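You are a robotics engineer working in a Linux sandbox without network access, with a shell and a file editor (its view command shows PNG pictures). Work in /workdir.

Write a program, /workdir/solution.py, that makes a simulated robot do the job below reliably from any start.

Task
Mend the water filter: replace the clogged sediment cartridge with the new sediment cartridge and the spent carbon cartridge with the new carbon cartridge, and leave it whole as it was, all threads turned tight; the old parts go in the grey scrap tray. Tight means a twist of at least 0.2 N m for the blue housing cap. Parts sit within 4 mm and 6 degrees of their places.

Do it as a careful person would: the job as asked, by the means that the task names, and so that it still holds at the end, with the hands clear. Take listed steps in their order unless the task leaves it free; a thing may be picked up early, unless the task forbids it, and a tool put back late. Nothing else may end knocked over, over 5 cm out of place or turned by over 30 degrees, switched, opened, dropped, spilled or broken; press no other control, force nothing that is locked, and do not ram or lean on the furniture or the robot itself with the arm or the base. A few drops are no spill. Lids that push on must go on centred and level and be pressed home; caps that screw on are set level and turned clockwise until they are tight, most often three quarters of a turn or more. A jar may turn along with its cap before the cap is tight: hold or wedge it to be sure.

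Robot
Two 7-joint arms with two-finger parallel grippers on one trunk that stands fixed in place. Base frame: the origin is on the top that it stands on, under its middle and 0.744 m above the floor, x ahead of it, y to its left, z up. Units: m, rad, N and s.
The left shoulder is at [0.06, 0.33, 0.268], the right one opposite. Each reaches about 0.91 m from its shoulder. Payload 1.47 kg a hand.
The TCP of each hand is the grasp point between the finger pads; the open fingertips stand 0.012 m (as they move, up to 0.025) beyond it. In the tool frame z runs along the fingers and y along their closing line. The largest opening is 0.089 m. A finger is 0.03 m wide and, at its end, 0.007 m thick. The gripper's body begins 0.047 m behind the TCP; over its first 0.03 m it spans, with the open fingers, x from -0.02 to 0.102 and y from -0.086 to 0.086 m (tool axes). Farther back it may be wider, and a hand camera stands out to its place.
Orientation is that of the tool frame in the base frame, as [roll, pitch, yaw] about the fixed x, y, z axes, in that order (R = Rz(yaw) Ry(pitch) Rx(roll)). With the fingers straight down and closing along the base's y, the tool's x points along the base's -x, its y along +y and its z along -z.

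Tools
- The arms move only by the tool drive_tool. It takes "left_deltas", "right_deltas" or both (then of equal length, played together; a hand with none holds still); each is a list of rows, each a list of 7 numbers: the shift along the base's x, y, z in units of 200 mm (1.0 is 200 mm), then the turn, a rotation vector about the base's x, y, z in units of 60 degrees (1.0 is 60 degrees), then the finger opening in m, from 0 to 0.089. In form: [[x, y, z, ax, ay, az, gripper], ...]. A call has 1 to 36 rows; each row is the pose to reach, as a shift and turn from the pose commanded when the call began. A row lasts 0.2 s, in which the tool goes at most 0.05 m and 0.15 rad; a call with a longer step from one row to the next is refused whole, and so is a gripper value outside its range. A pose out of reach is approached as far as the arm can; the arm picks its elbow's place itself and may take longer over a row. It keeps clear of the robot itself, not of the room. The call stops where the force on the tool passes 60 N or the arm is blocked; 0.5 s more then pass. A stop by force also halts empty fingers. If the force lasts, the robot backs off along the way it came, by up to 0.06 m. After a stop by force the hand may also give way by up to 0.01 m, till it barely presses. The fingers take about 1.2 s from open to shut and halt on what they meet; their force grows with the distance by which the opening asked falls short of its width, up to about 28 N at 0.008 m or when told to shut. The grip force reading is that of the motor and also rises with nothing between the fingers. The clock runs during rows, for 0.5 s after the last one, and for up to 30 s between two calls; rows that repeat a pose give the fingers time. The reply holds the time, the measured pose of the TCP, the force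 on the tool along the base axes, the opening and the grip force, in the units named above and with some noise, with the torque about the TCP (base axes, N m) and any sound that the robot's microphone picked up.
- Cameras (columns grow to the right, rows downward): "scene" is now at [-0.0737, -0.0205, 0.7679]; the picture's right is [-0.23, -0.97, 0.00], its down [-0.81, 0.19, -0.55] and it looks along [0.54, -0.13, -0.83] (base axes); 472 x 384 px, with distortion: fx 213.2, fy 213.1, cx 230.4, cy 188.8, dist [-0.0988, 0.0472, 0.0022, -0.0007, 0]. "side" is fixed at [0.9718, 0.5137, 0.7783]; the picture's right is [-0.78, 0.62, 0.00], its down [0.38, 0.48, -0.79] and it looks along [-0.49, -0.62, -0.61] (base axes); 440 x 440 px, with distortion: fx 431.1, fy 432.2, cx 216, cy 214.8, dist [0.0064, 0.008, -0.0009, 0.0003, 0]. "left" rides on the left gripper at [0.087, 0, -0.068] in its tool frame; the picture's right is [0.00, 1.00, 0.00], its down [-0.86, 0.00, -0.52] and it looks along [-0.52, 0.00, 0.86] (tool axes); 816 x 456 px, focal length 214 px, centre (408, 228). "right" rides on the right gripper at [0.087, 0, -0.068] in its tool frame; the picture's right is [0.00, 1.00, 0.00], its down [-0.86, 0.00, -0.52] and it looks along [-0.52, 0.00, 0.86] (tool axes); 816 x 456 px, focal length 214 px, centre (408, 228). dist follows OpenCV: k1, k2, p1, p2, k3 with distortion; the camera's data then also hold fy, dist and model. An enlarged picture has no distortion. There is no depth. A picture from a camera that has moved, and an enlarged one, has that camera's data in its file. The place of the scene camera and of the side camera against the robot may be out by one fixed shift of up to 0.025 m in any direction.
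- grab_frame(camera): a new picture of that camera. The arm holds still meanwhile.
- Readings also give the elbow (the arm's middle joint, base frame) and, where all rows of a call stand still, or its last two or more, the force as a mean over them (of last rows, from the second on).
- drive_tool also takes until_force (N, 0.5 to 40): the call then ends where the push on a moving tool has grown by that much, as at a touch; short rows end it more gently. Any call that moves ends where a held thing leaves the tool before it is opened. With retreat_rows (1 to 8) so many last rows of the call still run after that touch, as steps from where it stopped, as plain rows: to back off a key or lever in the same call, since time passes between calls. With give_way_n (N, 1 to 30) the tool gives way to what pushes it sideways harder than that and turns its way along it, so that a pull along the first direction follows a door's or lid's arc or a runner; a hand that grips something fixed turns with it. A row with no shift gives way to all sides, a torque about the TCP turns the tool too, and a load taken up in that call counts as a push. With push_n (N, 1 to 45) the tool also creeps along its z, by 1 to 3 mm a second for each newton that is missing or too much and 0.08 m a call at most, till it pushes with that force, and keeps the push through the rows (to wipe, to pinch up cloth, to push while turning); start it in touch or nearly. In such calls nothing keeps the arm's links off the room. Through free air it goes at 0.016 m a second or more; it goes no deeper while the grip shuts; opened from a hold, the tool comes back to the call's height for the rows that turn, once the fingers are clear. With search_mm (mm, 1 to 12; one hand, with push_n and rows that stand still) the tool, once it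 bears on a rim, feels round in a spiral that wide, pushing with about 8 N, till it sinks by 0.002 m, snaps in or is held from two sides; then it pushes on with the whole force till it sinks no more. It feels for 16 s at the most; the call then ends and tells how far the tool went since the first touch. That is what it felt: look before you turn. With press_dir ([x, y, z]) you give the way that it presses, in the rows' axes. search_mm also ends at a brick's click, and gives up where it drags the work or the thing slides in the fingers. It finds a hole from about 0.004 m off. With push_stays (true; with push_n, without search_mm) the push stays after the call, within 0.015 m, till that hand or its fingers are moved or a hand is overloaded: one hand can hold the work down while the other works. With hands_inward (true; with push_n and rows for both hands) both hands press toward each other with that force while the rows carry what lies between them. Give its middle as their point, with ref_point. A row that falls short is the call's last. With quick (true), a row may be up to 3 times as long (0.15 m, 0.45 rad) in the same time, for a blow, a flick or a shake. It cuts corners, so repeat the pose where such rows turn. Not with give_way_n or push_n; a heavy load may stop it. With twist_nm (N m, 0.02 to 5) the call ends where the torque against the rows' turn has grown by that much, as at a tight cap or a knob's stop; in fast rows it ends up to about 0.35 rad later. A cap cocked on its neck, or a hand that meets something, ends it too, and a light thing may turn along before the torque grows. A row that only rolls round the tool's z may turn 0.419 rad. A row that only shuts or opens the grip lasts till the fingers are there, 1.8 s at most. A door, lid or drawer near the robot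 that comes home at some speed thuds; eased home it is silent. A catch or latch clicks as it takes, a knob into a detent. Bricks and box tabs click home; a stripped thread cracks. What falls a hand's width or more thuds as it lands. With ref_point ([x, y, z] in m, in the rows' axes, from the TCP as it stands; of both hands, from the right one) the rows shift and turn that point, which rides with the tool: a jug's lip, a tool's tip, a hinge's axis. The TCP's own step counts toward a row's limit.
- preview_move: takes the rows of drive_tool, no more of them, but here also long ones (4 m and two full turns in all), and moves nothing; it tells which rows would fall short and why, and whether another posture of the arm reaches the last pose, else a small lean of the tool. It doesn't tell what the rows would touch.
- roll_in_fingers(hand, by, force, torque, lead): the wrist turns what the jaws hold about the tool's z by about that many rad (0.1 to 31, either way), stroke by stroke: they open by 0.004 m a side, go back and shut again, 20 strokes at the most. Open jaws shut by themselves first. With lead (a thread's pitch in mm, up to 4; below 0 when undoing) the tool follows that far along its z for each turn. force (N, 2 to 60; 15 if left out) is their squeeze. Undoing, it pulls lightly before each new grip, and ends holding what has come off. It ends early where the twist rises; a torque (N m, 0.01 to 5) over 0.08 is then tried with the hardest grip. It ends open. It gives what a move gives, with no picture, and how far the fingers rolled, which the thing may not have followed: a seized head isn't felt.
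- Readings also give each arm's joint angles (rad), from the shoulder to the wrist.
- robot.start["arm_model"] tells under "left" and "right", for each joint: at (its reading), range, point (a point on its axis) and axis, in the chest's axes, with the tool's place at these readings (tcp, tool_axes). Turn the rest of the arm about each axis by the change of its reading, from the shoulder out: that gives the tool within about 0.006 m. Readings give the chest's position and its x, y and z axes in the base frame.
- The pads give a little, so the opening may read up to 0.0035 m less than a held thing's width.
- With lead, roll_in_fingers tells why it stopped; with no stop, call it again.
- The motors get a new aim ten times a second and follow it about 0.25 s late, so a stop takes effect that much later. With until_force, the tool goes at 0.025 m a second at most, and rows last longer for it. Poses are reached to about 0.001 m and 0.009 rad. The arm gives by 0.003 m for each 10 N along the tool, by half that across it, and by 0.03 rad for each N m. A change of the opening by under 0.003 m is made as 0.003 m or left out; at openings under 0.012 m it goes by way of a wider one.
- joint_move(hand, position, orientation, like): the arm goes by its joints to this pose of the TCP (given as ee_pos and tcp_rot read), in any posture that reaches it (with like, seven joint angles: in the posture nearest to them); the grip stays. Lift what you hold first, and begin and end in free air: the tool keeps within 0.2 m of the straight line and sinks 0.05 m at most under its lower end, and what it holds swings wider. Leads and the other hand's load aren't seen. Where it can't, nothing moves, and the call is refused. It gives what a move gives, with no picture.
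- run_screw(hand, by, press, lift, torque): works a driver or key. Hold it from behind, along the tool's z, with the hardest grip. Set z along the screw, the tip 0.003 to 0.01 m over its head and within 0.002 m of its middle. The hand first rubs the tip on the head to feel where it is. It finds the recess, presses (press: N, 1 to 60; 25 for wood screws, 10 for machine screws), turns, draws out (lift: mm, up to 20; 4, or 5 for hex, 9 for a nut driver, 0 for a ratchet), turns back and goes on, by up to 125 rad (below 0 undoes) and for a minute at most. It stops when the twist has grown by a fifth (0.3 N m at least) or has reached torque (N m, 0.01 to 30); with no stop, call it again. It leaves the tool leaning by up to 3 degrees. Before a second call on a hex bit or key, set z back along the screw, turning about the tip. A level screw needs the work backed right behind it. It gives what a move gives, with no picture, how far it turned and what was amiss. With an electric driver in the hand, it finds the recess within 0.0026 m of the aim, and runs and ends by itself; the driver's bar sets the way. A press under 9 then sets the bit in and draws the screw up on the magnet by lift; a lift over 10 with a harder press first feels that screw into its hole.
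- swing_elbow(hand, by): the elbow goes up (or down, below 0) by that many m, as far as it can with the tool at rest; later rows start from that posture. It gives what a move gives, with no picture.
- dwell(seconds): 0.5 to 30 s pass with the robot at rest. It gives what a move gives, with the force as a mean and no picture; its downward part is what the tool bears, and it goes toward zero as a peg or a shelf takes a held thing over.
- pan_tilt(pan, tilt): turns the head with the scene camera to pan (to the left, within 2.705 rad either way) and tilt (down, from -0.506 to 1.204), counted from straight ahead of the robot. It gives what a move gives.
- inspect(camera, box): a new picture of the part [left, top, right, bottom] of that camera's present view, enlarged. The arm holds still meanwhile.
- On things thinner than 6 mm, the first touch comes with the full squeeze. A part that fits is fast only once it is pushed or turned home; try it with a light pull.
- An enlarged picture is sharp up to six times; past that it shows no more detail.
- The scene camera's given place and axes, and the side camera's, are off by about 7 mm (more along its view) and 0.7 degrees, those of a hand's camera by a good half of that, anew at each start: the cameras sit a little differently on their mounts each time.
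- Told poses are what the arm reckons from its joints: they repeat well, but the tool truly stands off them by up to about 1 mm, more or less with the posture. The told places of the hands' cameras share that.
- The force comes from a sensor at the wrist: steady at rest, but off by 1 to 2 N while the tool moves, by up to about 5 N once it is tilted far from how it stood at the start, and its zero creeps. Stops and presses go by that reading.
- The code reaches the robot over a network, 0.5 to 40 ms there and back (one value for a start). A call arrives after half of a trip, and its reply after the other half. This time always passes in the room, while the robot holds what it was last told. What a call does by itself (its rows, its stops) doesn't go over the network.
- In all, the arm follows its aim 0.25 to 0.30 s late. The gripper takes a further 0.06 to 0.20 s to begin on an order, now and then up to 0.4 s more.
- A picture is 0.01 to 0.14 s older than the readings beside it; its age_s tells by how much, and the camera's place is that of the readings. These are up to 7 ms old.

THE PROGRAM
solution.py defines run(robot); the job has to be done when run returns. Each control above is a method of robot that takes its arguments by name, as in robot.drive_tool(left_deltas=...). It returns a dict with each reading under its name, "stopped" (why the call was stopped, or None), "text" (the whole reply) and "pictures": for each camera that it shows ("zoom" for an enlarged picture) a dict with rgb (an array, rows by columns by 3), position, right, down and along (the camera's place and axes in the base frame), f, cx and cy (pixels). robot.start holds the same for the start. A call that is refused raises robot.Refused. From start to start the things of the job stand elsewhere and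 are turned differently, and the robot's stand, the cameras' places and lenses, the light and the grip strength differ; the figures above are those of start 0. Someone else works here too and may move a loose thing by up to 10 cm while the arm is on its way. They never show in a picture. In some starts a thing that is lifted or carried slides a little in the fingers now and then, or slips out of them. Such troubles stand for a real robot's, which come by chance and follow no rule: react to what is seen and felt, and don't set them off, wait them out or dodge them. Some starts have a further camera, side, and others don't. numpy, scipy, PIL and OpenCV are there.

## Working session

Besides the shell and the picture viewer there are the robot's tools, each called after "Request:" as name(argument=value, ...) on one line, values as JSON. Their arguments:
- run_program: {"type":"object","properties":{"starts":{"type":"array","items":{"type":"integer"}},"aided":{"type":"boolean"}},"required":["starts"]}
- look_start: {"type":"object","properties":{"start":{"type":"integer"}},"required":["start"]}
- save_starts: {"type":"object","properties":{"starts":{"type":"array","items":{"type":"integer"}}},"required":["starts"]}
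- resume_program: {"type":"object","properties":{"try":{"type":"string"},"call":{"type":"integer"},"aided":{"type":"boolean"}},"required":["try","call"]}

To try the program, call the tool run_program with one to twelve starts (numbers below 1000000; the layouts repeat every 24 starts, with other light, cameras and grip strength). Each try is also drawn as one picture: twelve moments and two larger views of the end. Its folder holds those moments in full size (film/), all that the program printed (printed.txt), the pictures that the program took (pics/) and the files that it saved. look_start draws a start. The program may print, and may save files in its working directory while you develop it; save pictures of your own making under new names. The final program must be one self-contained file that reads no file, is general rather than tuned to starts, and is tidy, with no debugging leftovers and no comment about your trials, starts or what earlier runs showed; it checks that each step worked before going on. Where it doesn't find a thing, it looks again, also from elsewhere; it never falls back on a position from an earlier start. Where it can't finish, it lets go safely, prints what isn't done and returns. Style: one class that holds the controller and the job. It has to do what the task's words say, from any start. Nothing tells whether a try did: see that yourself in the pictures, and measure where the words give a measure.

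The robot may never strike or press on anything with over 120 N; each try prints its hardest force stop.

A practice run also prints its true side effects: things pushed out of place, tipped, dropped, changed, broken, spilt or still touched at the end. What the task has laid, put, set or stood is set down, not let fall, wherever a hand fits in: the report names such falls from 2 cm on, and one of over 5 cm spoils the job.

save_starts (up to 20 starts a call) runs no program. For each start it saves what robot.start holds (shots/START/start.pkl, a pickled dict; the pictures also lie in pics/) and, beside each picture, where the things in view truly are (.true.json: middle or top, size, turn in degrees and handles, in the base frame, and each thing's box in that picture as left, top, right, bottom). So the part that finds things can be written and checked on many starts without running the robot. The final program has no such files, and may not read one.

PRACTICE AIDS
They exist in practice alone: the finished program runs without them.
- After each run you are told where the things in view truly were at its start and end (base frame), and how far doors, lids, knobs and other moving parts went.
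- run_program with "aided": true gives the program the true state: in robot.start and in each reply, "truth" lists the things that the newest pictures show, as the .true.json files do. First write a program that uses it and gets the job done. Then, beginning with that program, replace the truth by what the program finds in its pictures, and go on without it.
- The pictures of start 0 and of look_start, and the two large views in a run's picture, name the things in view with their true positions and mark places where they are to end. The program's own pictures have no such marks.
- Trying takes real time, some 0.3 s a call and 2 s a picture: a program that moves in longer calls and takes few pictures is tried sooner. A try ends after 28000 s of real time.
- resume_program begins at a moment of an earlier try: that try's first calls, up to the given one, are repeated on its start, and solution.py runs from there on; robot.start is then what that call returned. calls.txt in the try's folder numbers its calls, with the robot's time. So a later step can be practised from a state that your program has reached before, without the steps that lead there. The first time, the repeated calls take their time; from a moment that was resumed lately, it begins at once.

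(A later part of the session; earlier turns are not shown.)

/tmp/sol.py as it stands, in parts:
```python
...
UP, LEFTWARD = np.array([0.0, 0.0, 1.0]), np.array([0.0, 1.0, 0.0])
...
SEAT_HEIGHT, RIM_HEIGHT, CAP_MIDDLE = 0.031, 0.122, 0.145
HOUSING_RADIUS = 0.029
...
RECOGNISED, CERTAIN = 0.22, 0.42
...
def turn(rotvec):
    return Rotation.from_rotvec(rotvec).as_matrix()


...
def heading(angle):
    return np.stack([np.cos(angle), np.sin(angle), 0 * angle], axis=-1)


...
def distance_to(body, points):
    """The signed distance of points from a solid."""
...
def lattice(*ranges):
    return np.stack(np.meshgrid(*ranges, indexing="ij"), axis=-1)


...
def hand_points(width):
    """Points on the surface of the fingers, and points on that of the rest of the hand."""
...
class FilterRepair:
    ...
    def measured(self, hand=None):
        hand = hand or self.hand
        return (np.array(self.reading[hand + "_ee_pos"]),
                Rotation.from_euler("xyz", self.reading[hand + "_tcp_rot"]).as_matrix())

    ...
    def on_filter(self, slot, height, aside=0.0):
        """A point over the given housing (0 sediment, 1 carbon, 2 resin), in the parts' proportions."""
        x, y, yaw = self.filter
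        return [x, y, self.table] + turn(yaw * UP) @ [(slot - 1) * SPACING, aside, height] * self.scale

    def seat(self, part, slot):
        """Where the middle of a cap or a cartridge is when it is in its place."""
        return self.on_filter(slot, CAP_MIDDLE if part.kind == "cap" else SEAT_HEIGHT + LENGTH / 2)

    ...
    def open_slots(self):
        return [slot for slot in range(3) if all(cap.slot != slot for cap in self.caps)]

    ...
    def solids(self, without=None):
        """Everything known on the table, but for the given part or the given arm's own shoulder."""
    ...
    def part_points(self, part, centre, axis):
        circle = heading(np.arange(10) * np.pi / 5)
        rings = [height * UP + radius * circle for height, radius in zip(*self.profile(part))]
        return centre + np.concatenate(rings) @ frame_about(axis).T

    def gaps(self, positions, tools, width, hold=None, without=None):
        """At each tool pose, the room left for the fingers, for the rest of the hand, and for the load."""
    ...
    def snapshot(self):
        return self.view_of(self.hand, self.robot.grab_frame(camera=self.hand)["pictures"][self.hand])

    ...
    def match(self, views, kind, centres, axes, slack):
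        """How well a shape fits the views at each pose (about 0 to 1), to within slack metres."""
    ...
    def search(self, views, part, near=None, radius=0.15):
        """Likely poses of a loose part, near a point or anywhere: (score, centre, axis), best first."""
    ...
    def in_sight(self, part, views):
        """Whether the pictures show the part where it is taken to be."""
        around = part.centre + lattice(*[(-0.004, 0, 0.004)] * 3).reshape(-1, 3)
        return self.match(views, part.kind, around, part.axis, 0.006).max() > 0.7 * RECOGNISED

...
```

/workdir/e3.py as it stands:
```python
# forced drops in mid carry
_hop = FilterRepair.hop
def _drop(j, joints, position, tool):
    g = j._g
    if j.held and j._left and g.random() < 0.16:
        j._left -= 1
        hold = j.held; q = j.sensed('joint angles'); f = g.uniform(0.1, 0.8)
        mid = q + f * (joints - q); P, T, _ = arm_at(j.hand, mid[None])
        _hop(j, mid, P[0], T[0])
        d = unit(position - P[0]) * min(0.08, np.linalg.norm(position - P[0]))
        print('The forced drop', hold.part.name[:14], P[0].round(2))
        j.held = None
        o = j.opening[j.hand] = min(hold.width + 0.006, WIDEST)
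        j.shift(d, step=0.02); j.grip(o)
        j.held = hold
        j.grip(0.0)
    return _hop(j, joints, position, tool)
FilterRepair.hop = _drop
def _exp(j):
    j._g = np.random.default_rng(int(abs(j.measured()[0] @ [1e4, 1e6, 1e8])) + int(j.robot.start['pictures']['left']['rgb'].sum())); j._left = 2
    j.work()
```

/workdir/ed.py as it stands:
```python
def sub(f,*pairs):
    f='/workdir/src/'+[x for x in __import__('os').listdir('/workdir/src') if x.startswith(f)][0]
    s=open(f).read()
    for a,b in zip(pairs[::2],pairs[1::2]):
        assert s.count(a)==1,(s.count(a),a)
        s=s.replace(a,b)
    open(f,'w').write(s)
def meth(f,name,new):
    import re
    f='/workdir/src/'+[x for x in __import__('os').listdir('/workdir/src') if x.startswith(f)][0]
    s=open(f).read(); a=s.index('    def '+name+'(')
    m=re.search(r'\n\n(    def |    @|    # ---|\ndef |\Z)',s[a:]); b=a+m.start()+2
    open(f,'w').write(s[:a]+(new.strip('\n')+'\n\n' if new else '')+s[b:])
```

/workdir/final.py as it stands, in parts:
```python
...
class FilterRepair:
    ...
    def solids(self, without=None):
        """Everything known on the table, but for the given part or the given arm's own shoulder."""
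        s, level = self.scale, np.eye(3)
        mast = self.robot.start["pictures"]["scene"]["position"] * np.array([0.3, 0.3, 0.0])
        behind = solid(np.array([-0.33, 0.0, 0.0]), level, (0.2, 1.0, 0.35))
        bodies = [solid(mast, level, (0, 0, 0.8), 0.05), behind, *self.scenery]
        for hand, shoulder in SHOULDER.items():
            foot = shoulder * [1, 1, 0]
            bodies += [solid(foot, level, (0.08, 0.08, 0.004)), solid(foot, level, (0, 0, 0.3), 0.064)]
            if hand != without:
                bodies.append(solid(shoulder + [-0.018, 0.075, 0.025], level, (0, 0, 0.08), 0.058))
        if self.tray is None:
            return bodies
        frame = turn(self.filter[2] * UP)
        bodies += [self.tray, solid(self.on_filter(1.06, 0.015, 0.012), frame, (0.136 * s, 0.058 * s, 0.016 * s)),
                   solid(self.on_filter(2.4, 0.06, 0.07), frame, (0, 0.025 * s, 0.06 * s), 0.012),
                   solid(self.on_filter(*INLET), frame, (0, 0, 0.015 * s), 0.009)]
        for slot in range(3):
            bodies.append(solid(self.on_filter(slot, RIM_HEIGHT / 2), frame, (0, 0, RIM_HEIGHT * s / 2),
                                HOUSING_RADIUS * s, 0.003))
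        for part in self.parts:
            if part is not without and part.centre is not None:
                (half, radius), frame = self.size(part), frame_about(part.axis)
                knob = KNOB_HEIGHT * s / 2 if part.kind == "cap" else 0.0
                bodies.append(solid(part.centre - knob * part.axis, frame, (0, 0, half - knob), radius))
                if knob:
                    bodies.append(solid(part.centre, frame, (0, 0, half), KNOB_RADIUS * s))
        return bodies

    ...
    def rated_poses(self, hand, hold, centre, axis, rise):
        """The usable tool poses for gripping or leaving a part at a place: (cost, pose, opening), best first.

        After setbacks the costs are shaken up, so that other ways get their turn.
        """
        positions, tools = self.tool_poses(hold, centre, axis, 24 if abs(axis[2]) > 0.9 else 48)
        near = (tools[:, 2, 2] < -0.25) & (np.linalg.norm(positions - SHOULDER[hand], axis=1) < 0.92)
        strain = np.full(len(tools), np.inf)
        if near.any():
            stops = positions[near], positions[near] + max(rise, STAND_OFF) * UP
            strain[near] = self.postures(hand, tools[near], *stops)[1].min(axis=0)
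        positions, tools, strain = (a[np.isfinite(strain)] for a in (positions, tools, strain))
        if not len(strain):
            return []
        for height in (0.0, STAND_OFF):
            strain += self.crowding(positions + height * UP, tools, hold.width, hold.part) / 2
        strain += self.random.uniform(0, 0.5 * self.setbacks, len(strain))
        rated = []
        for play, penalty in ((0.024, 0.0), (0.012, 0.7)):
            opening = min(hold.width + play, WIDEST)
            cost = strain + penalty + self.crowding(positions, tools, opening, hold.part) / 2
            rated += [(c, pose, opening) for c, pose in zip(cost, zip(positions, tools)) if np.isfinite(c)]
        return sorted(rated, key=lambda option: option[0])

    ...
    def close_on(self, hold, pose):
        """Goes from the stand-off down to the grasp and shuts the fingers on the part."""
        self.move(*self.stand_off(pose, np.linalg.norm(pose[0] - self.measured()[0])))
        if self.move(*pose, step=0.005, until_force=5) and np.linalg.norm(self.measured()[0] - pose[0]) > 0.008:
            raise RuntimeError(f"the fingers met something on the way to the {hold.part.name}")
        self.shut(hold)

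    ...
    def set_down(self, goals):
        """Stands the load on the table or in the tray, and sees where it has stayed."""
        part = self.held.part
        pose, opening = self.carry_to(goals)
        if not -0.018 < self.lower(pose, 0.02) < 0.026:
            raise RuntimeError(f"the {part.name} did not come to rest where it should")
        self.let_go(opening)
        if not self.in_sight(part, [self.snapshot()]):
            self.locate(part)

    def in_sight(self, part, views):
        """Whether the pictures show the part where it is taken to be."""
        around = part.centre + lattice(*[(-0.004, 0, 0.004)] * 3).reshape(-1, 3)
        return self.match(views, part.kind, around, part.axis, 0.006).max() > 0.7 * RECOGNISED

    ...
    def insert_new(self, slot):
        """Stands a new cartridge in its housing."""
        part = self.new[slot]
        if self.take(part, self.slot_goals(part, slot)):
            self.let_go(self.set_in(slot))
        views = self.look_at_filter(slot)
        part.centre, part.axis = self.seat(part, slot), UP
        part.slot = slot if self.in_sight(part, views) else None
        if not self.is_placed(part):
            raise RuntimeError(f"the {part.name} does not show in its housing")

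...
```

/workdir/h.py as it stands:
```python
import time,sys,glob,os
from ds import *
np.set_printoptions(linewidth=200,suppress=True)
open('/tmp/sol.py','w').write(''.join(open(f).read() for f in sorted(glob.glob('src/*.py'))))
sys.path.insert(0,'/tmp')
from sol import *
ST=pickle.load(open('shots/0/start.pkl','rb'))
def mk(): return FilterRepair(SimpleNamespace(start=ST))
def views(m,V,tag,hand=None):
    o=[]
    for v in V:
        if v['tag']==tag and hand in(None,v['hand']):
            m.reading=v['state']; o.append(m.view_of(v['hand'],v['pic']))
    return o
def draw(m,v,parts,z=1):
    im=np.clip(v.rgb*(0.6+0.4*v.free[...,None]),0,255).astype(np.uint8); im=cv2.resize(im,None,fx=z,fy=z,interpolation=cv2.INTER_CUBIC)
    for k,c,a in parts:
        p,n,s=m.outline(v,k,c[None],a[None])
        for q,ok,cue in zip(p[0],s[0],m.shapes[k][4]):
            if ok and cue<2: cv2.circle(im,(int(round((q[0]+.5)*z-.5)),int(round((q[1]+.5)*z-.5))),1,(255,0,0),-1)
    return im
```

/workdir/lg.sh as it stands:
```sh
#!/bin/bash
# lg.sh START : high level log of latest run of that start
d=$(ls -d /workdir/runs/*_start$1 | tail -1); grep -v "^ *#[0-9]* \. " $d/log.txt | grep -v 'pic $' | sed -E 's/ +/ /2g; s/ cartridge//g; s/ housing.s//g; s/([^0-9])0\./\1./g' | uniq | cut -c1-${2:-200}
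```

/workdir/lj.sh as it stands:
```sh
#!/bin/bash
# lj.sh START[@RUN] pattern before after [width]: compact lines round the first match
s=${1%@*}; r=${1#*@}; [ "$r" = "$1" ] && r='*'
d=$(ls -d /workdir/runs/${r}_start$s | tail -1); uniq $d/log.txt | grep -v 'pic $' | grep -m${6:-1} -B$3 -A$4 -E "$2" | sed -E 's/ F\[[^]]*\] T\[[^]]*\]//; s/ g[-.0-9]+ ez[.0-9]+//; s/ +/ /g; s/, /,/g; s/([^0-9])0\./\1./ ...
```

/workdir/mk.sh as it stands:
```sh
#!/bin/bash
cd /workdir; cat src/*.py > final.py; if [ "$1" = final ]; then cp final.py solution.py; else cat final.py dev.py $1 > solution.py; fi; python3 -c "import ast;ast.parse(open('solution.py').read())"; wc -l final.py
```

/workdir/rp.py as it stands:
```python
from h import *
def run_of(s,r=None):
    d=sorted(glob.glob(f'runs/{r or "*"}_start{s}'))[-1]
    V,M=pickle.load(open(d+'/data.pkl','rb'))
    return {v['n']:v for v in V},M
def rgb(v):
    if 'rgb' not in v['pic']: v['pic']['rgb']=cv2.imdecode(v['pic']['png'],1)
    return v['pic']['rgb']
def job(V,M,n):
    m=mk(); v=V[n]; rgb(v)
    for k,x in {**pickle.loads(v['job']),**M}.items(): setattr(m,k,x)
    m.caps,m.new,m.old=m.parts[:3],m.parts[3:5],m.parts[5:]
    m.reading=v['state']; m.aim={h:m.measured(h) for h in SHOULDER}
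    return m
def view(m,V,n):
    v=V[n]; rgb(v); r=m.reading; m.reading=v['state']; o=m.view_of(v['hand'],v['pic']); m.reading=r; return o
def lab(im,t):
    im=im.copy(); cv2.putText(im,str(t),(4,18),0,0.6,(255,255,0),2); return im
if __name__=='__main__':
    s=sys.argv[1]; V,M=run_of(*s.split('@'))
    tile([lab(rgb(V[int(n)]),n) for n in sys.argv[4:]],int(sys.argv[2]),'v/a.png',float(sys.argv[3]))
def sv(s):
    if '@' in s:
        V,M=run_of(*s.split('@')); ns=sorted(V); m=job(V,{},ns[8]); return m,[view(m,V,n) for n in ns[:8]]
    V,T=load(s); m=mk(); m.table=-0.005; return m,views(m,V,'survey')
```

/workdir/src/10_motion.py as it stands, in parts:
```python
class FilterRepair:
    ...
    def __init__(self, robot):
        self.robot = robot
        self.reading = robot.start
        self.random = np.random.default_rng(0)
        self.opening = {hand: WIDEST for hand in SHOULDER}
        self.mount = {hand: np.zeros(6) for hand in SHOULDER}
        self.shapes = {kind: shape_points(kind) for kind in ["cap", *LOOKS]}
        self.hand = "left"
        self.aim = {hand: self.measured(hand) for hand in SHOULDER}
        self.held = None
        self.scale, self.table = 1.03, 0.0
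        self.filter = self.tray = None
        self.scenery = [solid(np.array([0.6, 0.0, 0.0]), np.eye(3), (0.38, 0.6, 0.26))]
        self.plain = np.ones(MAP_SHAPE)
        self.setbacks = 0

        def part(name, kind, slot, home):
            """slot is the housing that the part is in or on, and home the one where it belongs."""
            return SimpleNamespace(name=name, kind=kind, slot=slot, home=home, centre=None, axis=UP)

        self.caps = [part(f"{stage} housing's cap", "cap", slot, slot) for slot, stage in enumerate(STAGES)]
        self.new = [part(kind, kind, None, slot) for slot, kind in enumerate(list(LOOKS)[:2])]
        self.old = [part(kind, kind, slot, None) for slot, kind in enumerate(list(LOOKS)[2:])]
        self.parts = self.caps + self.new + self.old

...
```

View /workdir/v/a.png

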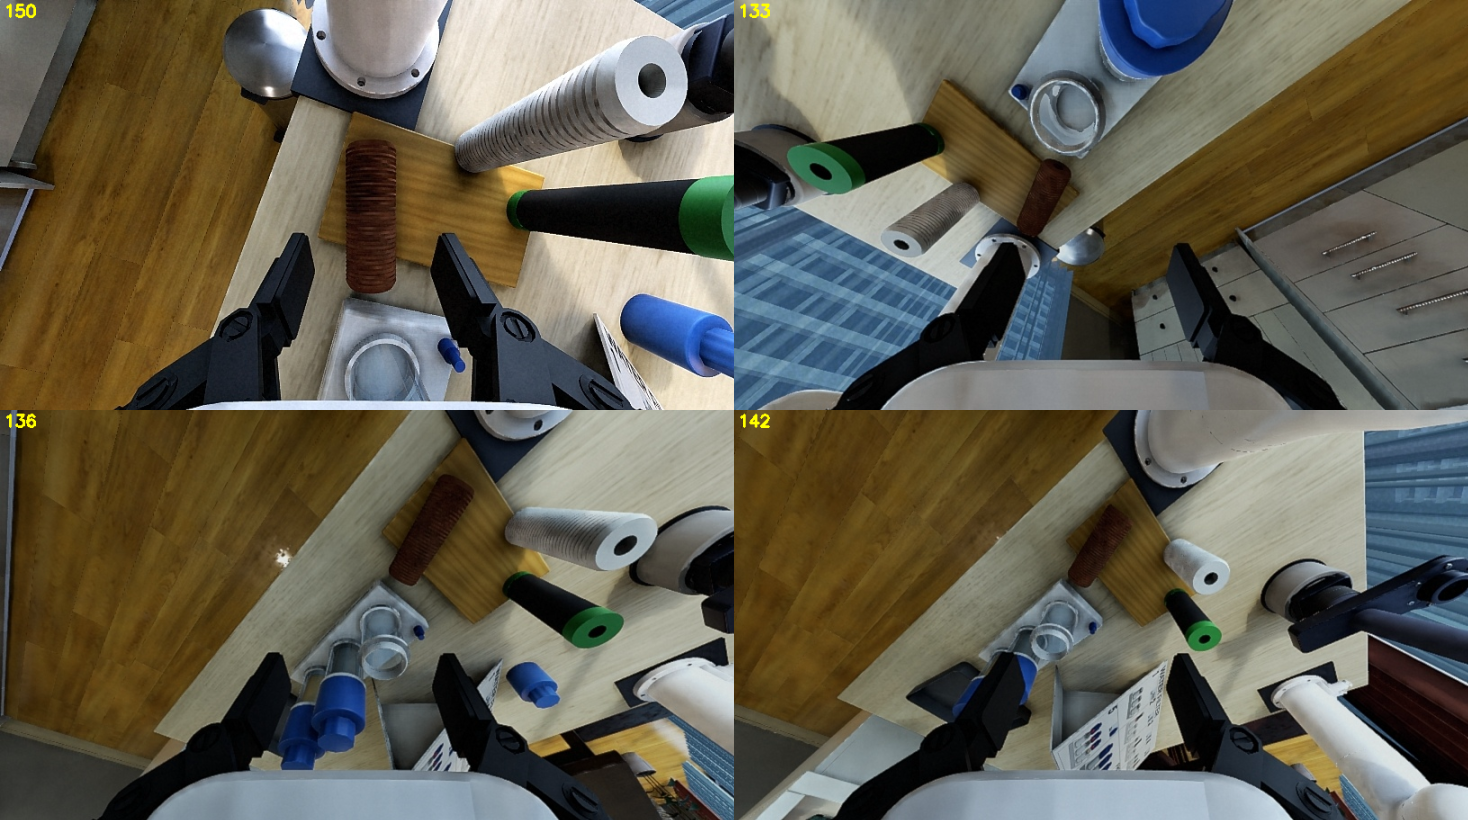

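```bash
cd /workdir && cat > t29.py <<'E'
from rp import *
V,M=run_of('240','029')
for n,p in ((150,[.2619,-.2848,.0747]),(261,[0.2864,-0.2623,0.0626])):
    m=job(V,M,n); pos,tool=m.measured(); pos=np.array(p)
    print(n,m.filter,m.table,m.scale,[g.round(4) for g in m.gaps(pos[None],tool[None],0.068,without=m.parts[5])])
    for name,pts in [('rim',m.on_filter(0,RIM_HEIGHT)+HOUSING_RADIUS*m.scale*heading(np.arange(12)*np.pi/6))]+[(q.name,m.part_points(q,q.centre,q.axis)[-10:]) for q in m.new]:
        L=(pts-pos)@tool; print(name); print(L[np.argsort(np.hypot(L[:,0],L[:,1]))[:4]].round(3))
    for b in m.solids(m.parts[5]):
        d=distance_to(b,pos+hand_points(0.068)[1]@tool.T)
        if d.min()<0.04: print('hand',b.centre.round(2),b.half.round(2),d.min().round(3),hand_points(0.068)[1][d.argmin()].round(3))
print([(b.centre.round(2),b.half.round(2)) for b in m.scenery])
E
python3 t29.py; grep -E '#(151|152|153) ' runs/029_start240/log.txt | cut -c1-420
```

```text
150 [ 0.44840557 -0.23534049  6.31019677] -0.0036234747411811275 1.0036804744868622 [array([0.0492]), array([0.0093])]
rim
[[-0.05   0.015 -0.079]
 [-0.055  0.001 -0.084]
 [-0.051  0.03  -0.078]
 [-0.065 -0.006 -0.091]]
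new sediment cartridge
[[0.087 0.106 0.006]
 [0.098 0.101 0.012]
 [0.079 0.117 0.003]
 [0.109 0.105 0.019]]
new carbon cartridge
[[ 0.042  0.163 -0.013]
 [ 0.03   0.168 -0.019]
 [ 0.053  0.167 -0.006]
 [ 0.023  0.179 -0.022]]
hand [ 0.36 -0.24  0.06] [0.   0.   0.06] 0.009 [-0.04   0.018 -0.077]
261 [ 0.44840405 -0.23528485  6.31085462] -0.0036234747411811275 1.0036804744868622 [array([0.0281]), array([0.008])]
rim
[[-0.033 -0.005 -0.071]
 [-0.034 -0.019 -0.067]
 [-0.04   0.008 -0.076]
 [-0.042 -0.032 -0.066]]
new sediment cartridge
[[ 0.122  0.077 -0.052]
 [ 0.129  0.066 -0.047]
 [ 0.124  0.09  -0.055]
 [ 0.14   0.061 -0.042]]
new carbon cartridge
[[ 0.076  0.126 -0.081]
 [ 0.088  0.121 -0.076]
 [ 0.069  0.137 -0.087]
 [ 0.1    0.125 -0.073]]
hand [ 0.36 -0.24  0.06] [0.   0.   0.06] 0.008 [-0.04   0.018 -0.077]
[(array([0.49, 0.13, 0.09]), array([0.21, 0.15, 0.01])), (array([ 0.54,  0.09, -0.  ]), array([0.13, 0.06, 0.09]))]
    #151 . l t282.6 p[0.2628, -0.2887, 0.106] q[1.05, 0.98, 0.06, 0.96, 0.44, 1.45, -1.84] F[0.1, -1.2, 0.3] T[0.15, -0.02, -0.1] w0.068 g0.0 ez0.39   
    #152 . l t285.0 p[0.2619, -0.2848, 0.0747] q[1.05, 0.99, 0.07, 1.03, 0.44, 1.37, -1.87] F[0.6, -1.5, 0.7] T[0.19, 0.02, -0.12] w0.068 g0.0 ez0.39 {'until_force': 5} STOP stopped in row 9 (left hand): the force on the tool changed by as much as was asked; the commanded pose now li 
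 #153 . l t286.5 p[0.2619, -0.2848, 0.0747] q[1.05, 0.99, 0.07, 1.03, 0.44, 1.37, -1.87] F[0.3, -1.3, 0.4] T[0.17, 0.01, -0.12] w0.084 g0.1 ez0.39   
```

```bash
cd /workdir && cat > t30.py <<'E'
import glob,re,collections
S=collections.defaultdict(list)
for d in sorted(glob.glob('runs/0[12]*_start*')):
    try: L=open(d+'/log.txt').read().split('\n')
    except: continue
    kind=None; forced=False; o=[]
    for l in L:
        if '> unscrew' in l: kind='cap'
        m=re.search(r'= plan <(.*?) \[.*?\] \[(.*?)\]> -> plan\(\w+ \S+ hold\(\[(.*?)\]',l)
        if m:
            az=float(m[2].split()[2]); kind=('cap' if 'cap' in m[1] else 'up') if az>0.95 else ('capL' if 'cap' in m[1] else 'lie')
        if 'forced drop' in l: kind=None
        m=re.search(r'= lower .* -> (\S+)',l)
        if m and kind: S[kind].append(float(m[1])); o.append(f'{kind}{float(m[1])*1000:.0f}'); kind=None
        if l.startswith('Trouble') and 'slipped' in l and kind: S[kind].append(9); o.append(kind+'XX'); kind=None
    if any('XX' in x or int(re.sub('[a-zA-Z]','',x))>5 for x in o): print(d[5:],' '.join(o))
for k,v in S.items(): print(k,len(v),sum(x==9 for x in v),sum(0.005<x<1 for x in v))
E
python3 t30.py
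```

```text
014_start4 cap6 cap3
015_start0 cap6 cap2
015_start1 cap7 cap2
015_start10 cap6 cap4
015_start3 cap13
015_start9 cap13 cap2
017_start11 cap3 up1 up2 capXX capL0
017_start13 lie2 capXX cap3 up0 up-0 cap-0 cap0 up1 up1 cap2
017_start14 lie-1 cap2 up0 up-2 cap-2 cap6 up1 up0 cap7
017_start16 lie-2 cap1 up3 up-1 cap-0 cap5 up2 up-1 cap10
017_start2 lie17 lie-2 cap5 up1 up-2 cap-1 cap0 up-0 up-2 cap-3
017_start3 lieXX cap6 up0 up-1 cap6 cap2 up6 up1 cap-0
017_start7 lie11 lie2 cap2 up1 up2 cap-0 cap2 up1 up-1 cap3
019_start23 lieXX lie-2 cap-1
019_start39 lie17 cap2 up2 up2 cap1 cap2 lie4 up1 up2 cap1
021_start5 lie14
022_start101 lie8 cap-1 up0 up-1 cap-3 cap-0 up1 up-2 cap-3
022_start102 lie10 cap-0 up0 up-1 cap-1 cap0 up1 up-2 cap-2
022_start108 lie-1 capXX cap-2 up-1 up3 cap-3 cap2 up-0 up13 cap-5
022_start96 cap1 up0 up12 up1 cap0 cap1 up0 up1 cap-0
022_start97 lieXX cap1 up-0 up-1 capXX cap-0 cap-1 up1 up-1 cap2
024_start101 lie10
024_start111 lieXX lie8
025_start111 lie9 cap4 up4 up3 cap3 cap7 up3 up3 cap3
025_start135 lie8 cap1 up-0 up0 cap0 cap4 up0 up16 up0 cap0
025_start159 lie5 cap1 up1 up0 capXX capL3 cap0 cap4 up1 up1 cap0
027_start216 cap1 up1 up-1 cap-1 cap1 up0 upXX up9 cap-0
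027_start218 lie15 lie3 cap4 up1 up4 cap7 cap1 up1 up0 cap1
027_start219 lie22 cap12 up1 up4 cap2 cap1 up1 up1 cap2
027_start221 lie10 cap-0 up0 upXX lie0 up-0 cap-3 cap-0 up0 up0 cap-3
027_start222 lie8 cap1 up0 up-1 cap-2 cap0 up0 up-2 cap-2
027_start223 lie13 lie0 cap2 up1 up3 cap1 cap3 up0 up-1 cap-2
028_start226 lie-0 cap6 up0 up2 cap12 cap3 up3 up4 cap3
028_start227 cap2 up1 up47 up18 up3 cap4 cap4 up0 up0 cap-1
028_start229 lie-1 cap-1 up4 up-2 cap-0 cap0 up1 up16 cap-0
028_start231 lie1 cap2 up1 up16 cap0 cap2 up1 up-0 cap-0
029_start240 capXX
029_start241 lieXX cap0 up0
029_start242 lie12 lie4 cap4 up0 up4 cap4 capL0 capL2 up0 up-0 cap-0
029_start243 lie-0 cap11 up1 up0 cap1 cap0 up1 up-0 cap1
029_start244 cap2 up1 lie2 upXX up2 capXX capL1 capL0 capXX cap0 cap2 up2 up2 cap0
029_start245 lie14 cap1 up0 lie4 up0 cap1 up-0 up-0 cap-2
cap 226 8 18
up 193 3 10
capL 7 0 0
lie 49 5 17
```

```bash
cd /workdir && ./lg.sh 256 135 | grep -v '> locate\|> take\|> restand\|> pick\|find_tray\|refit\|!!\|> recover\|> scrap\|search\|carry_to\|set_down' | sed -n '/forced drop new/,/open_housing/p;/forced drop carb/,$p' | sed -E 's/= plan <[^>]*> -> plan//; s/hold\([^)]*\)//; s/new sediment|carbon cap|blue housing//' | head -90
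```

```text
The forced drop  c [ .11 -.18 .12]
Trouble: the  slipped out of the fingers.
 #52 pic TRUE [.087, -.248, .022]y82t90
> stand_up < [ .085 -.1983 .0366] [. . 1.]>
  > scan .0000
  = polish < [ .0878 -.2445 .0213] [ 1. -.05 .02]> -> .3395 (.1s)
  = plan < [ .0878 -.2445 .0213] [ 1. -.05 .02]> -> None (1.0s)
  = plan < [ .0878 -.2445 .0213] [ 1. -.05 .02]> -> None (.9s)
  > push_clear < [ .0878 -.2445 .0213] [ 1. -.05 .02]>
Trouble: no hand can grip the  where it is.
> stand_up < [ .0878 -.2445 .0213] [ 1. -.05 .02]>
  > scan .0000
  = polish < [ .0881 -.2456 .0195] [-.99 .1 .03]> -> .3409 (.2s)
  = plan < [ .0881 -.2456 .0195] [-.99 .1 .03]> -> None (1.0s)
  = plan < [ .0881 -.2456 .0195] [-.99 .1 .03]> -> None (1.1s)
  > push_clear < [ .0881 -.2456 .0195] [-.99 .1 .03]>
  #262 pic TRUE [.121, -.239, .022]y53t90 new carbon c[.202, -.27, .07]y140t0 bo[.248, -.209, .004]y3t0
  > scan .0000
  = polish < [ .112 -.228 .0367] [-.81 .58 .06]> -> .5321 (.2s)
  (right c2.32  open .069 [[ .072
   = polish < [ .114 -.2298 .0339] [-.8 .59 .07]> -> .0580 (.3s)
Trouble: the  is not where it was.
> stand_up <new carbon [ .1741 -.2628 .0696] [ .02 -. 1. ]>
  = polish <new carbon [ .2021 -.2698 .0687] [ . -. 1.]> -> .6089 (.1s)
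> open_housing 0
The forced drop carbon housing [ .47 -.26 .3 ]
Trouble: the  slipped out of the fingers.
 #720 pic TRUE [.473, -.264, .156]y75t0
> open_housing 1
 > stand_up < [ .4732 -.2632 .0366] [. . 1.]>
   = polish < [ .4736 -.264 .1539] [-. . 1.]> -> .5358 (.1s)
 > unscrew < [ .4733 -.2642 .1453] [. . 1.]>
  = comes_away -> True (.0s)
  = lower [[ .44 -.104 .0737],z[ . . -1.]] .0200 -> .0000 (.0s)
  #765 pic TRUE [.389, -.279, .092]y90t0 resin cartri[.559, -.25, .092]y10t0 blue housing[.388, -.28, .147]y94t0 blue housi
  = in_sight < [ .4399 -.1042 .0315] [-. -. 1.]> -> True (.0s)
  (right c.66  open .069 [[ .4708 -.
  = lower [[ .7607 -.2296 .1237],z[ .19 .05 -.98]] .0200 -> -.0000 (.0s)
  #791 pic TRUE spent carbon[.764, -.228, .065]y12t0
  = in_sight <spent carbon [ .7639 -.2285 .0621] [-. -. 1.]> -> True (.0s)
> insert_new 1
   = polish <new carbon [ .2039 -.2709 .0686] [-. -. 1.]> -> .7843 (.2s)
  (left c1.42  open .069 [[ .2054 -.
   = polish <new carbon [ .2038 -.271 .0685] [-. -. 1.]> -> .6012 (.2s)
 = lower [[ .4721 -.2585 .153 ],z[ .1 -.38 -.92]] -> .0001 (.0s)
 #827 pic TRUE new carbon c[.474, -.265, .092]y173t0
 = in_sight <new carbon [ .4735 -.2639 .0899] [. . 1.]> -> True (.1s)
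> close_housing 1
   = polish < [ .4407 -.1052 .0325] [ . -. 1.]> -> .6662 (.1s)
  (right c.00  open .065 [[ .4407 -.1052 .0747
   = polish < [ .4407 -.1054 .0325] [ . -. 1.]> -> .3355 (.1s)
Trouble: the fingers missed the .
 #848 pic TRUE [.524, -.106, .034]y132t0
> close_housing 1
   = polish < [ .5243 -.1056 .0326] [ . -. 1.]> -> .4330 (.1s)
  (right c.18  open .065 [[ .5243 -.1056 .0748
   = polish < [ .5241 -.1055 .0321] [. . 1.]> -> .6090 (.2s)
 = lower [[ .4735 -.2639 .1955],z[ . . -1.]] -> .0006 (.0s)
 > screw < [ .4735 -.2639 .1533] [. . 1.]>
  > tighten
EXC *arguments)
    ~~~~~~^^^^^^^^^^^^
  File "solution.py", line 1761, in f
    try: r = g(self, *a, **k)
             ~^^^^^^^^^^^^^^^
  File "solution.py", line 1642, in close_housing
    self.let_go(self.sensed("width") + .018)
    ~~~~~~~~~~~^^^^^^^^^^^^^^^^^^^^^^^^^^^^^^
  File "solution.py", line 1381, in let_go
    self.move(*self.stand_off((position, tool)), step=.015)
    ~~~~~~~~~^^^^^^^^^^^^^^^^^^^^^^^^^^^^^^^^^^^^^^^^^^^^^^^
  File "solution.py", line 324, in move
    if self.send(rows, **options) or np.linalg.norm(self.measured()[0] - position) > .005:
       ~~~~~~~~~^^^^^^^^^^^^^^^^^
  File "solution.py", line 312, in send
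    reading = self.robot.drive_tool(**{self.hand + "_deltas": rows.tolist()}, **options)
  File "solution.py", line 1731, in f
    assert s.n < 900 and s.job.reading['time_s'] < 2200
           ^^^^^^^^^^^^^^^^^^^^^^^^^^^^^^^^^^^^^^^^^^^^
AssertionError
```

```bash
cd /workdir && ./lg.sh 256 400 | grep 'search\|scan\|locate\|push_clear\|polish\|open_h\|insert' | sed -E 's/= search <[^>]*>//; s/\],\[\.[0-9]+,\[.*//; s/new sediment//' | sed -n '5,75p' | cut -c1-100 | tr '\n' ';' | sed 's/  */ /g'; echo; ./lj.sh 256 'push_clear' 0 9 150 2
```

```text
 [ .0803 -.1736 .0223] -> [[.6507,[ .0787 -.1765 .0196],[ .9996 -.0295 . ]; = polish < [ .0798 -.1763 .0208] [ 1. -.04 .01]> -> .3519 (.1s); = polish < [ .0799 -.1763 .0213] [ 1. -.04 .02]> -> .5405 (.2s); > locate < [ .085 -.1983 .0366] [. . 1.]>; [ .085 -.1983 .0366] -> [[.4040,[ .0875 -.2424 .0303],[ .976 -.0883 .199 ]; [ .0875 -.2424 .0303] -> [[.3061,[ .0871 -.2439 .0231],[ .997 -.0771 . ]; > scan .0000; -> [[.3348,[ .0964 -.2198 .058 ],[-.9492 .3115 -.0447]; [-.0136 -.1091 .0282] -> [[.4111,[ .0896 -.241 .0262],[ .9948 -.0268 .0983]; [ .0896 -.241 .0262] -> [[.3124,[ .0884 -.2426 .0223],[ .9987 -.0511 . ]; [-.0226 -.11 .0213] -> [[.3971,[ .0884 -.2405 .0259],[ .9963 -.0519 .0686]; [ .0884 -.2405 .0259] -> [[.3008,[ .0881 -.243 .0226],[ .9985 -.0545 . ]; [-.0265 .1117 .0208] -> [[.2369,[-.0361 .1107 .0236],[-.1443 .9895 . ]; = polish < [ .0878 -.2445 .0213] [ 1. -.05 .02]> -> .3395 (.1s); > push_clear < [ .0878 -.2445 .0213] [ 1. -.05 .02]>; > locate < [ .0878 -.2445 .0213] [ 1. -.05 .02]>; [ .0878 -.2445 .0213] -> [[.3031,[ .0874 -.2439 .0222],[-.9972 .0743 . ]; > scan .0000; -> [[.3752,[ .091 -.2302 .0482],[-.9661 .2578 .0123]; [-.0112 -.1074 .0351] -> [[.4075,[ .09 -.24 .0266],[ .9961 -.0171 .087 ]; [ .09 -.24 .0266]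 -> [[.3314,[ .0882 -.2442 .0222],[ .9952 -.0976 . ]; [-.0206 -.1106 .0256] -> [[.4104,[ .0895 -.2393 .0275],[-.9959 .0433 -.0795]; [ .0895 -.2393 .0275] -> [[.3049,[ .0875 -.2427 .0191],[ .9987 -.0501 . ]; [-.0072 -.1085 .0368] -> [[.4159,[ .0898 -.2404 .0259],[-.9936 .0103 -.1121]; [ .0898 -.2404 .0259] -> [[.3187,[ .087 -.2456 .0213],[ .9948 -.1016 . ]; [.0481 .2395 .0735] -> [[.2686,[.1968 .3319 .0368],[-.9587 -.2832 -.0277]; [.1968 .3319 .0368] -> [[.3283,[.2857 .1742 .0839],[ .15 -.7669 .624 ]; [.2857 .1742 .0839] -> [[.2112,[.3276 .1253 .0722],[.0284 .4962 .8677]; = polish < [ .0881 -.2456 .0195] [-.99 .1 .03]> -> .3409 (.2s); > push_clear < [ .0881 -.2456 .0195] [-.99 .1 .03]>; > locate < [ .1093 -.2244 .0195] [-.99 .1 .03]>; [ .1093 -.2244 .0195] -> [[.2604,[-.0289 -.1186 .0593],[.4457 .8191 .3612]; [-.0289 -.1186 .0593] -> [[.3011,[ .1167 -.203 .0173],[ .9999 -.0113 . ]; [ .1167 -.203 .0173] -> [[.3155,[ .11 -.2255 .0442],[-.8137 .5749 .0858]; > scan .0000; -> [[.2971,[-.0177 -.1088 .0256],[.1231 .9884 .0894]; [-.0177 -.1088 .0256] -> [[.2934,[ .126 -.2199 .0454],[ .8873 -.2036 .4138]; [ .126 -.2199 .0454] -> [[.2572,[ .084 -.2046 .0325],[-.6954 .6881 .207 ]; [ .084 -.2046 .0325] -> [[.3109,[ .1074 -.2299 .0282],[-.7994 .5979 -.0592]; [ .0119 -.1053 .0567] -> [[.3162,[ .116 -.227 .05 ],[ .6821 -.4071 .6075]; [ .116 -.227 .05 ] -> [[.3038,[ .1125 -.164 .0178],[-.9769 .2138 . ]; [ .1125 -.164 .0178] -> [[.3096,[ .0295 -.0401 .0702],[-.0897 -.3179 .9439]; [-.0237 -.1113 .0173] -> [[.2986,[ .1233 -.2211 .046 ],[ .8867 -.2063 .4138]; [ .1233 -.2211 .046 ] -> [[.2471,[ .0577 -.2337 .029 ],[ .7619 .6338 -.1337]; [ .0577 -.2337 .029 ] -> [[.3697,[ .2114 -.2978 .0664],[-.1273 .4031 .9062]; = polish < [ .112 -.228 .0367] [-.81 .58 .06]> -> .5321 (.2s); = polish < [ .114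 -.2298 .0339] [-.8 .59 .07]> -> .0580 (.3s); > locate <new carbon [ .1741 -.2628 .0696] [ .02 -. 1. ]>; [ .1741 -.2628 .0696] -> [[.7005,[ .2023 -.2693 .0682],[-.0035 -.0212 .9998]; = polish <new carbon [ .2021 -.2698 .0687] [ . -. 1.]> -> .6089 (.1s);> open_housing 0;> insert_new 0; > locate < [ .114 -.2298 .0339] [-.8 .59 .07]>; [ .114 -.2298 .0339] -> [[.4548,[ .1215 -.2391 .0177],[-.7827 .6224 . ]; = polish < [ .1216 -.2391 .0204] [ .8 -.61 .01]> -> .5368 (.1s); > push_clear < [ .1216 -.2391 .0204] [ .8 -.61 .01]>; > locate < [ .1428 -.2179 .0204] [ .8 -.61 .01]>; [ .1428 -.2179 .0204] -> [[.4398,[ .3752 -.2765 .0879],[. . 1.]; [ .3752 -.2765 .0879] -> [[.3716,[ .4128 -.1691 .0511],[-.77 -.0772 .6333]; [ .4128 -.1691 .0511] -> [[.3422,[ .5083 -.3163 .0575],[.3186 .535 .7825]; > scan .0000; -> [[.3002,[-.017 -.1083 .0274],[.1419 .9869 .0772]; [-.017 -.1083 .0274] -> [[.5752,[ .1386 -.2148 .0178],[-.3699 .9291 . ]; [ .1386 -.2148 .0178] -> [[.5585,[ .1395 -.2141 .0182],[-.3763 .9265 . ]; = polish < [ .1407 -.2147 .0198] [-.37 .93 . ]> -> .3873 (.2s); = polish < [ .1405 -.2146 .0197] [-.37 .93 . ]> -> .2993 (.2s); > locate < [ .1879 -.0324 .0609] [. . 1.]>; [ .1879 -.0324 .0609] -> [[.7973,[ .1881 -.034 .0605],[. . 1.]; = polish < [ .1889 -.0339 .0598] [-. . 1.]> -> .7726 (.2s); > locate < [ .1889 -.0339 .0598] [-. . 1.]>; [ .1889 -.0339 .0598] -> [[.8001,[ .1884 -.0337 .0592],[. . 1.];
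 > push_clear <new sediment [ .0878 -.2445 .0213] [ 1. -.05 .02]>
 !! restand: no hand can grip the new sediment where it is
Trouble: no hand can grip the new sediment where it is.
> recover
 #130 . lJ t223.9 p[.3288,.2406,.3924] q[.74,-.67,-.3,2.12,-.1,1.65,-.94] w.0888 
 #131 . lJ t225.9 p[.3838,.5289,.4229] q[.21,-.37,-.58,1.78,-.19,1.66,.19] w.0888 
 #132 . rJ t228.1 p[.4438,-.2552,.2748] q[.22,-.29,-.02,2.21,-.01,1.23,1.31] w.0888 
 #134 . rJ t230.4 p[.4493,-.2676,.2752] q[.2,-.28,-.04,2.19,-.01,1.23,.01] w.0888 
 #135 . rJ t232.6 p[.4529,-.281,.275] q[.14,-.27,-.02,2.19,-.0,1.23,-1.3] w.0888 
 = refit_filter -> True [ .4744 -.2641 6.4013] (.5s)
--
 > push_clear <new sediment [ .0881 -.2456 .0195] [-.99 .1 .03]>
 #247 . l t407.7 p[.3922,.0396,.2938] q[.68,-.13,.04,1.99,.0,1.28,-1.27] w.0 
 #248 . lJ t410.3 p[.1364,-.1091,.4994] q[.95,-.36,.28,1.75,.27,1.34,-1.42] w.0 
 #249 . lJ t411.8 p[.3371,-.1502,.3878] q[1.02,-.17,.08,2.01,-.26,.72,-1.14] w.0 
 #250 . lJ t414.1 p[.3564,-.1698,.251] q[.9,.02,.07,2.27,-.83,.1,-.81] w.0 
 #251 . lJ t415.7 p[.211,-.1007,.1029] q[1.19,.2,-.35,2.54,-1.36,-.51,-.53] w.0 
 #252 . lJ t417.7 p[.0394,-.1982,.1071] q[1.25,.39,.03,2.43,-.98,-.61,-.58] w.0 
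 #254 . l t421.7 p[.0201,-.2404,.0648] q[1.34,.58,.04,2.28,-.81,-.61,-.69] w.0 {'until_force': 4} 
 #255 . l t429.1 p[.0623,-.1982,.0653] q[1.23,.53,.0,2.4,-.92,-.69,-.71] w.0 {'until_force': 8} 
 #256 . l t430.6 p[.0623,-.1983,.1297] q[1.13,.35,.08,2.37,-1.21,-.57,-.41] w.0 
```

```bash
cd /workdir && python3 - <<'E'
from ed import *
sub('20','''                                HOUSING_RADIUS * s, 0.003))''','''                                HOUSING_RADIUS * s))''')
sub('00','''        self.setbacks = 0
''','''        self.setbacks = 0
        self.blocked_grasps = []
''')
sub('60','''        After setbacks the costs are shaken up, so that other ways get their turn.
''','''        After setbacks the costs are shaken up, and raised near blocked grasps, so that other ways get their turn.
''','''        rated = []
''','''        for position, tool in self.blocked_grasps:
            alike = (np.linalg.norm(positions - position, axis=1) < 0.03) & (np.sum(tools * tool, axis=(1, 2)) > 2.8)
            strain += 6 * alike
        rated = []
''','''            raise RuntimeError(f"the fingers met''','''            self.blocked_grasps.append(pose)
            raise RuntimeError(f"the fingers met''')
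E
sed -i 's/s.n < 900 and s.job.reading\[.time_s.\] < 2200/s.n < 1300/' dev.py
cat > t31.py <<'E'
from rp import *
import re
# score of the new cartridge at its seat, in filter looks while the housing is empty / filled
for d in sorted(glob.glob('runs/02[5-9]_start*')):
    if not os.path.exists(d+'/log.txt'): continue
    L=open(d+'/log.txt').read().split('\n'); V,M=run_of(d.split('start')[1],d[5:8]); pics=[]; o=[]
    for i,l in enumerate(L):
        g=re.search(r'#(\d+) pic',l)
        if g: pics.append(int(g[1]))
        if '= refit_filter' in l:
            m=job(V,M,pics[-1])
            if '= in_sight' in L[i+1]: tag='F'
            elif L[i+1].startswith(('> insert','> scrap')): tag='E'
            else: continue
            for slot in m.open_slots():
                if m.old[slot].slot is not None: continue
                p=m.new[slot]; around=m.seat(p,slot)+lattice(*[(-0.004,0,0.004)]*3).reshape(-1,3)
                o.append(f"{tag}{slot}:{m.match([view(m,V,n) for n in pics[-2:]],p.kind,around,UP,0.006).max():.2f}")
    print(d[14:],*o,end=' | ')
E
python3 t31.py
```

```text
105 F0:0.55 F1:0.60 | 106 F0:0.62 F1:0.59 | 111 F0:0.66 F1:0.66 | 135 F0:0.68 E1:0.00 F1:0.69 | 159 F0:0.70 F1:0.64 | 63 F0:0.68 F1:0.63 | 96 F0:0.63 F1:0.58 | 216 F0:0.69 E1:0.00 F1:0.65 | 218 F0:0.60 F1:0.54 | 219 F0:0.56 F1:0.70 | 220 F0:0.64 F1:0.68 | 221 E0:0.19 F0:0.70 F1:0.62 | 222 F0:0.72 F1:0.65 | 223 F0:0.70 F1:0.69 | 224 F0:0.67 F1:0.66 | 225 F0:0.59 F1:0.69 | 226 F0:0.56 F1:0.61 | 227 E0:0.14 E0:0.16 F0:0.70 F1:0.67 | 228 F0:0.65 F1:0.67 | 229 F0:0.59 F1:0.64 | 230 F0:0.65 F1:0.64 | 231 F0:0.68 F1:0.70 | 240 E0:0.12 E0:0.11 E0:0.15 E0:0.15 E0:0.13 | 241 E0:0.14 E0:0.19 E0:0.19 | 242 F0:0.56 F1:0.64 | 243 E0:0.06 F0:0.76 F1:0.71 | 244 E0:0.14 E0:0.15 E0:0.16 F0:0.63 F1:0.70 |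 245 E0:0.20 F0:0.61 F1:0.72 | 256 F0:0.72 F1:0.66 | 257 F0:0.67 F1:0.68 | Traceback (most recent call last):
  File "<stdin>", line 3, in <module>
  File "/workdir/ed.py", line 5, in sub
    assert s.count(a)==1,(s.count(a),a)
           ^^^^^^^^^^^^^
AssertionError: (0, '        self.setbacks = 0\n')
```

```bash
cd /workdir && python3 - <<'E'
from ed import *
sub('10','''        self.setbacks = 0
''','''        self.setbacks = 0
        self.blocked_grasps = []
''')
sub('60','''        After setbacks the costs are shaken up, so that other ways get their turn.
''','''        After setbacks the costs are shaken up, and raised near blocked grasps, so that other ways get their turn.
''','''        rated = []
''','''        for position, tool in self.blocked_grasps:
            alike = (np.linalg.norm(positions - position, axis=1) < 0.03) & (np.sum(tools * tool, axis=(1, 2)) > 2.8)
            strain += 6 * alike
        rated = []
''','''            raise RuntimeError(f"the fingers met''','''            self.blocked_grasps.append(pose)
            raise RuntimeError(f"the fingers met''',
'''        if not self.in_sight(part, [self.snapshot()]):''','''        if not self.in_sight(part, [self.snapshot()], 0.7 * RECOGNISED):''',
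'''    def in_sight(self, part, views):
        """Whether the pictures show the part where it is taken to be."""''','''    def in_sight(self, part, views, score):
        """Whether the pictures show the part where it is taken to be, with at least that score."""''',
'''.max() > 0.7 * RECOGNISED''','''.max() > score''')
sub('70','self.in_sight(part, views)','self.in_sight(part, views, 1.5 * RECOGNISED)')
E
./mk.sh e3.py
```

```text
1710 final.py
```

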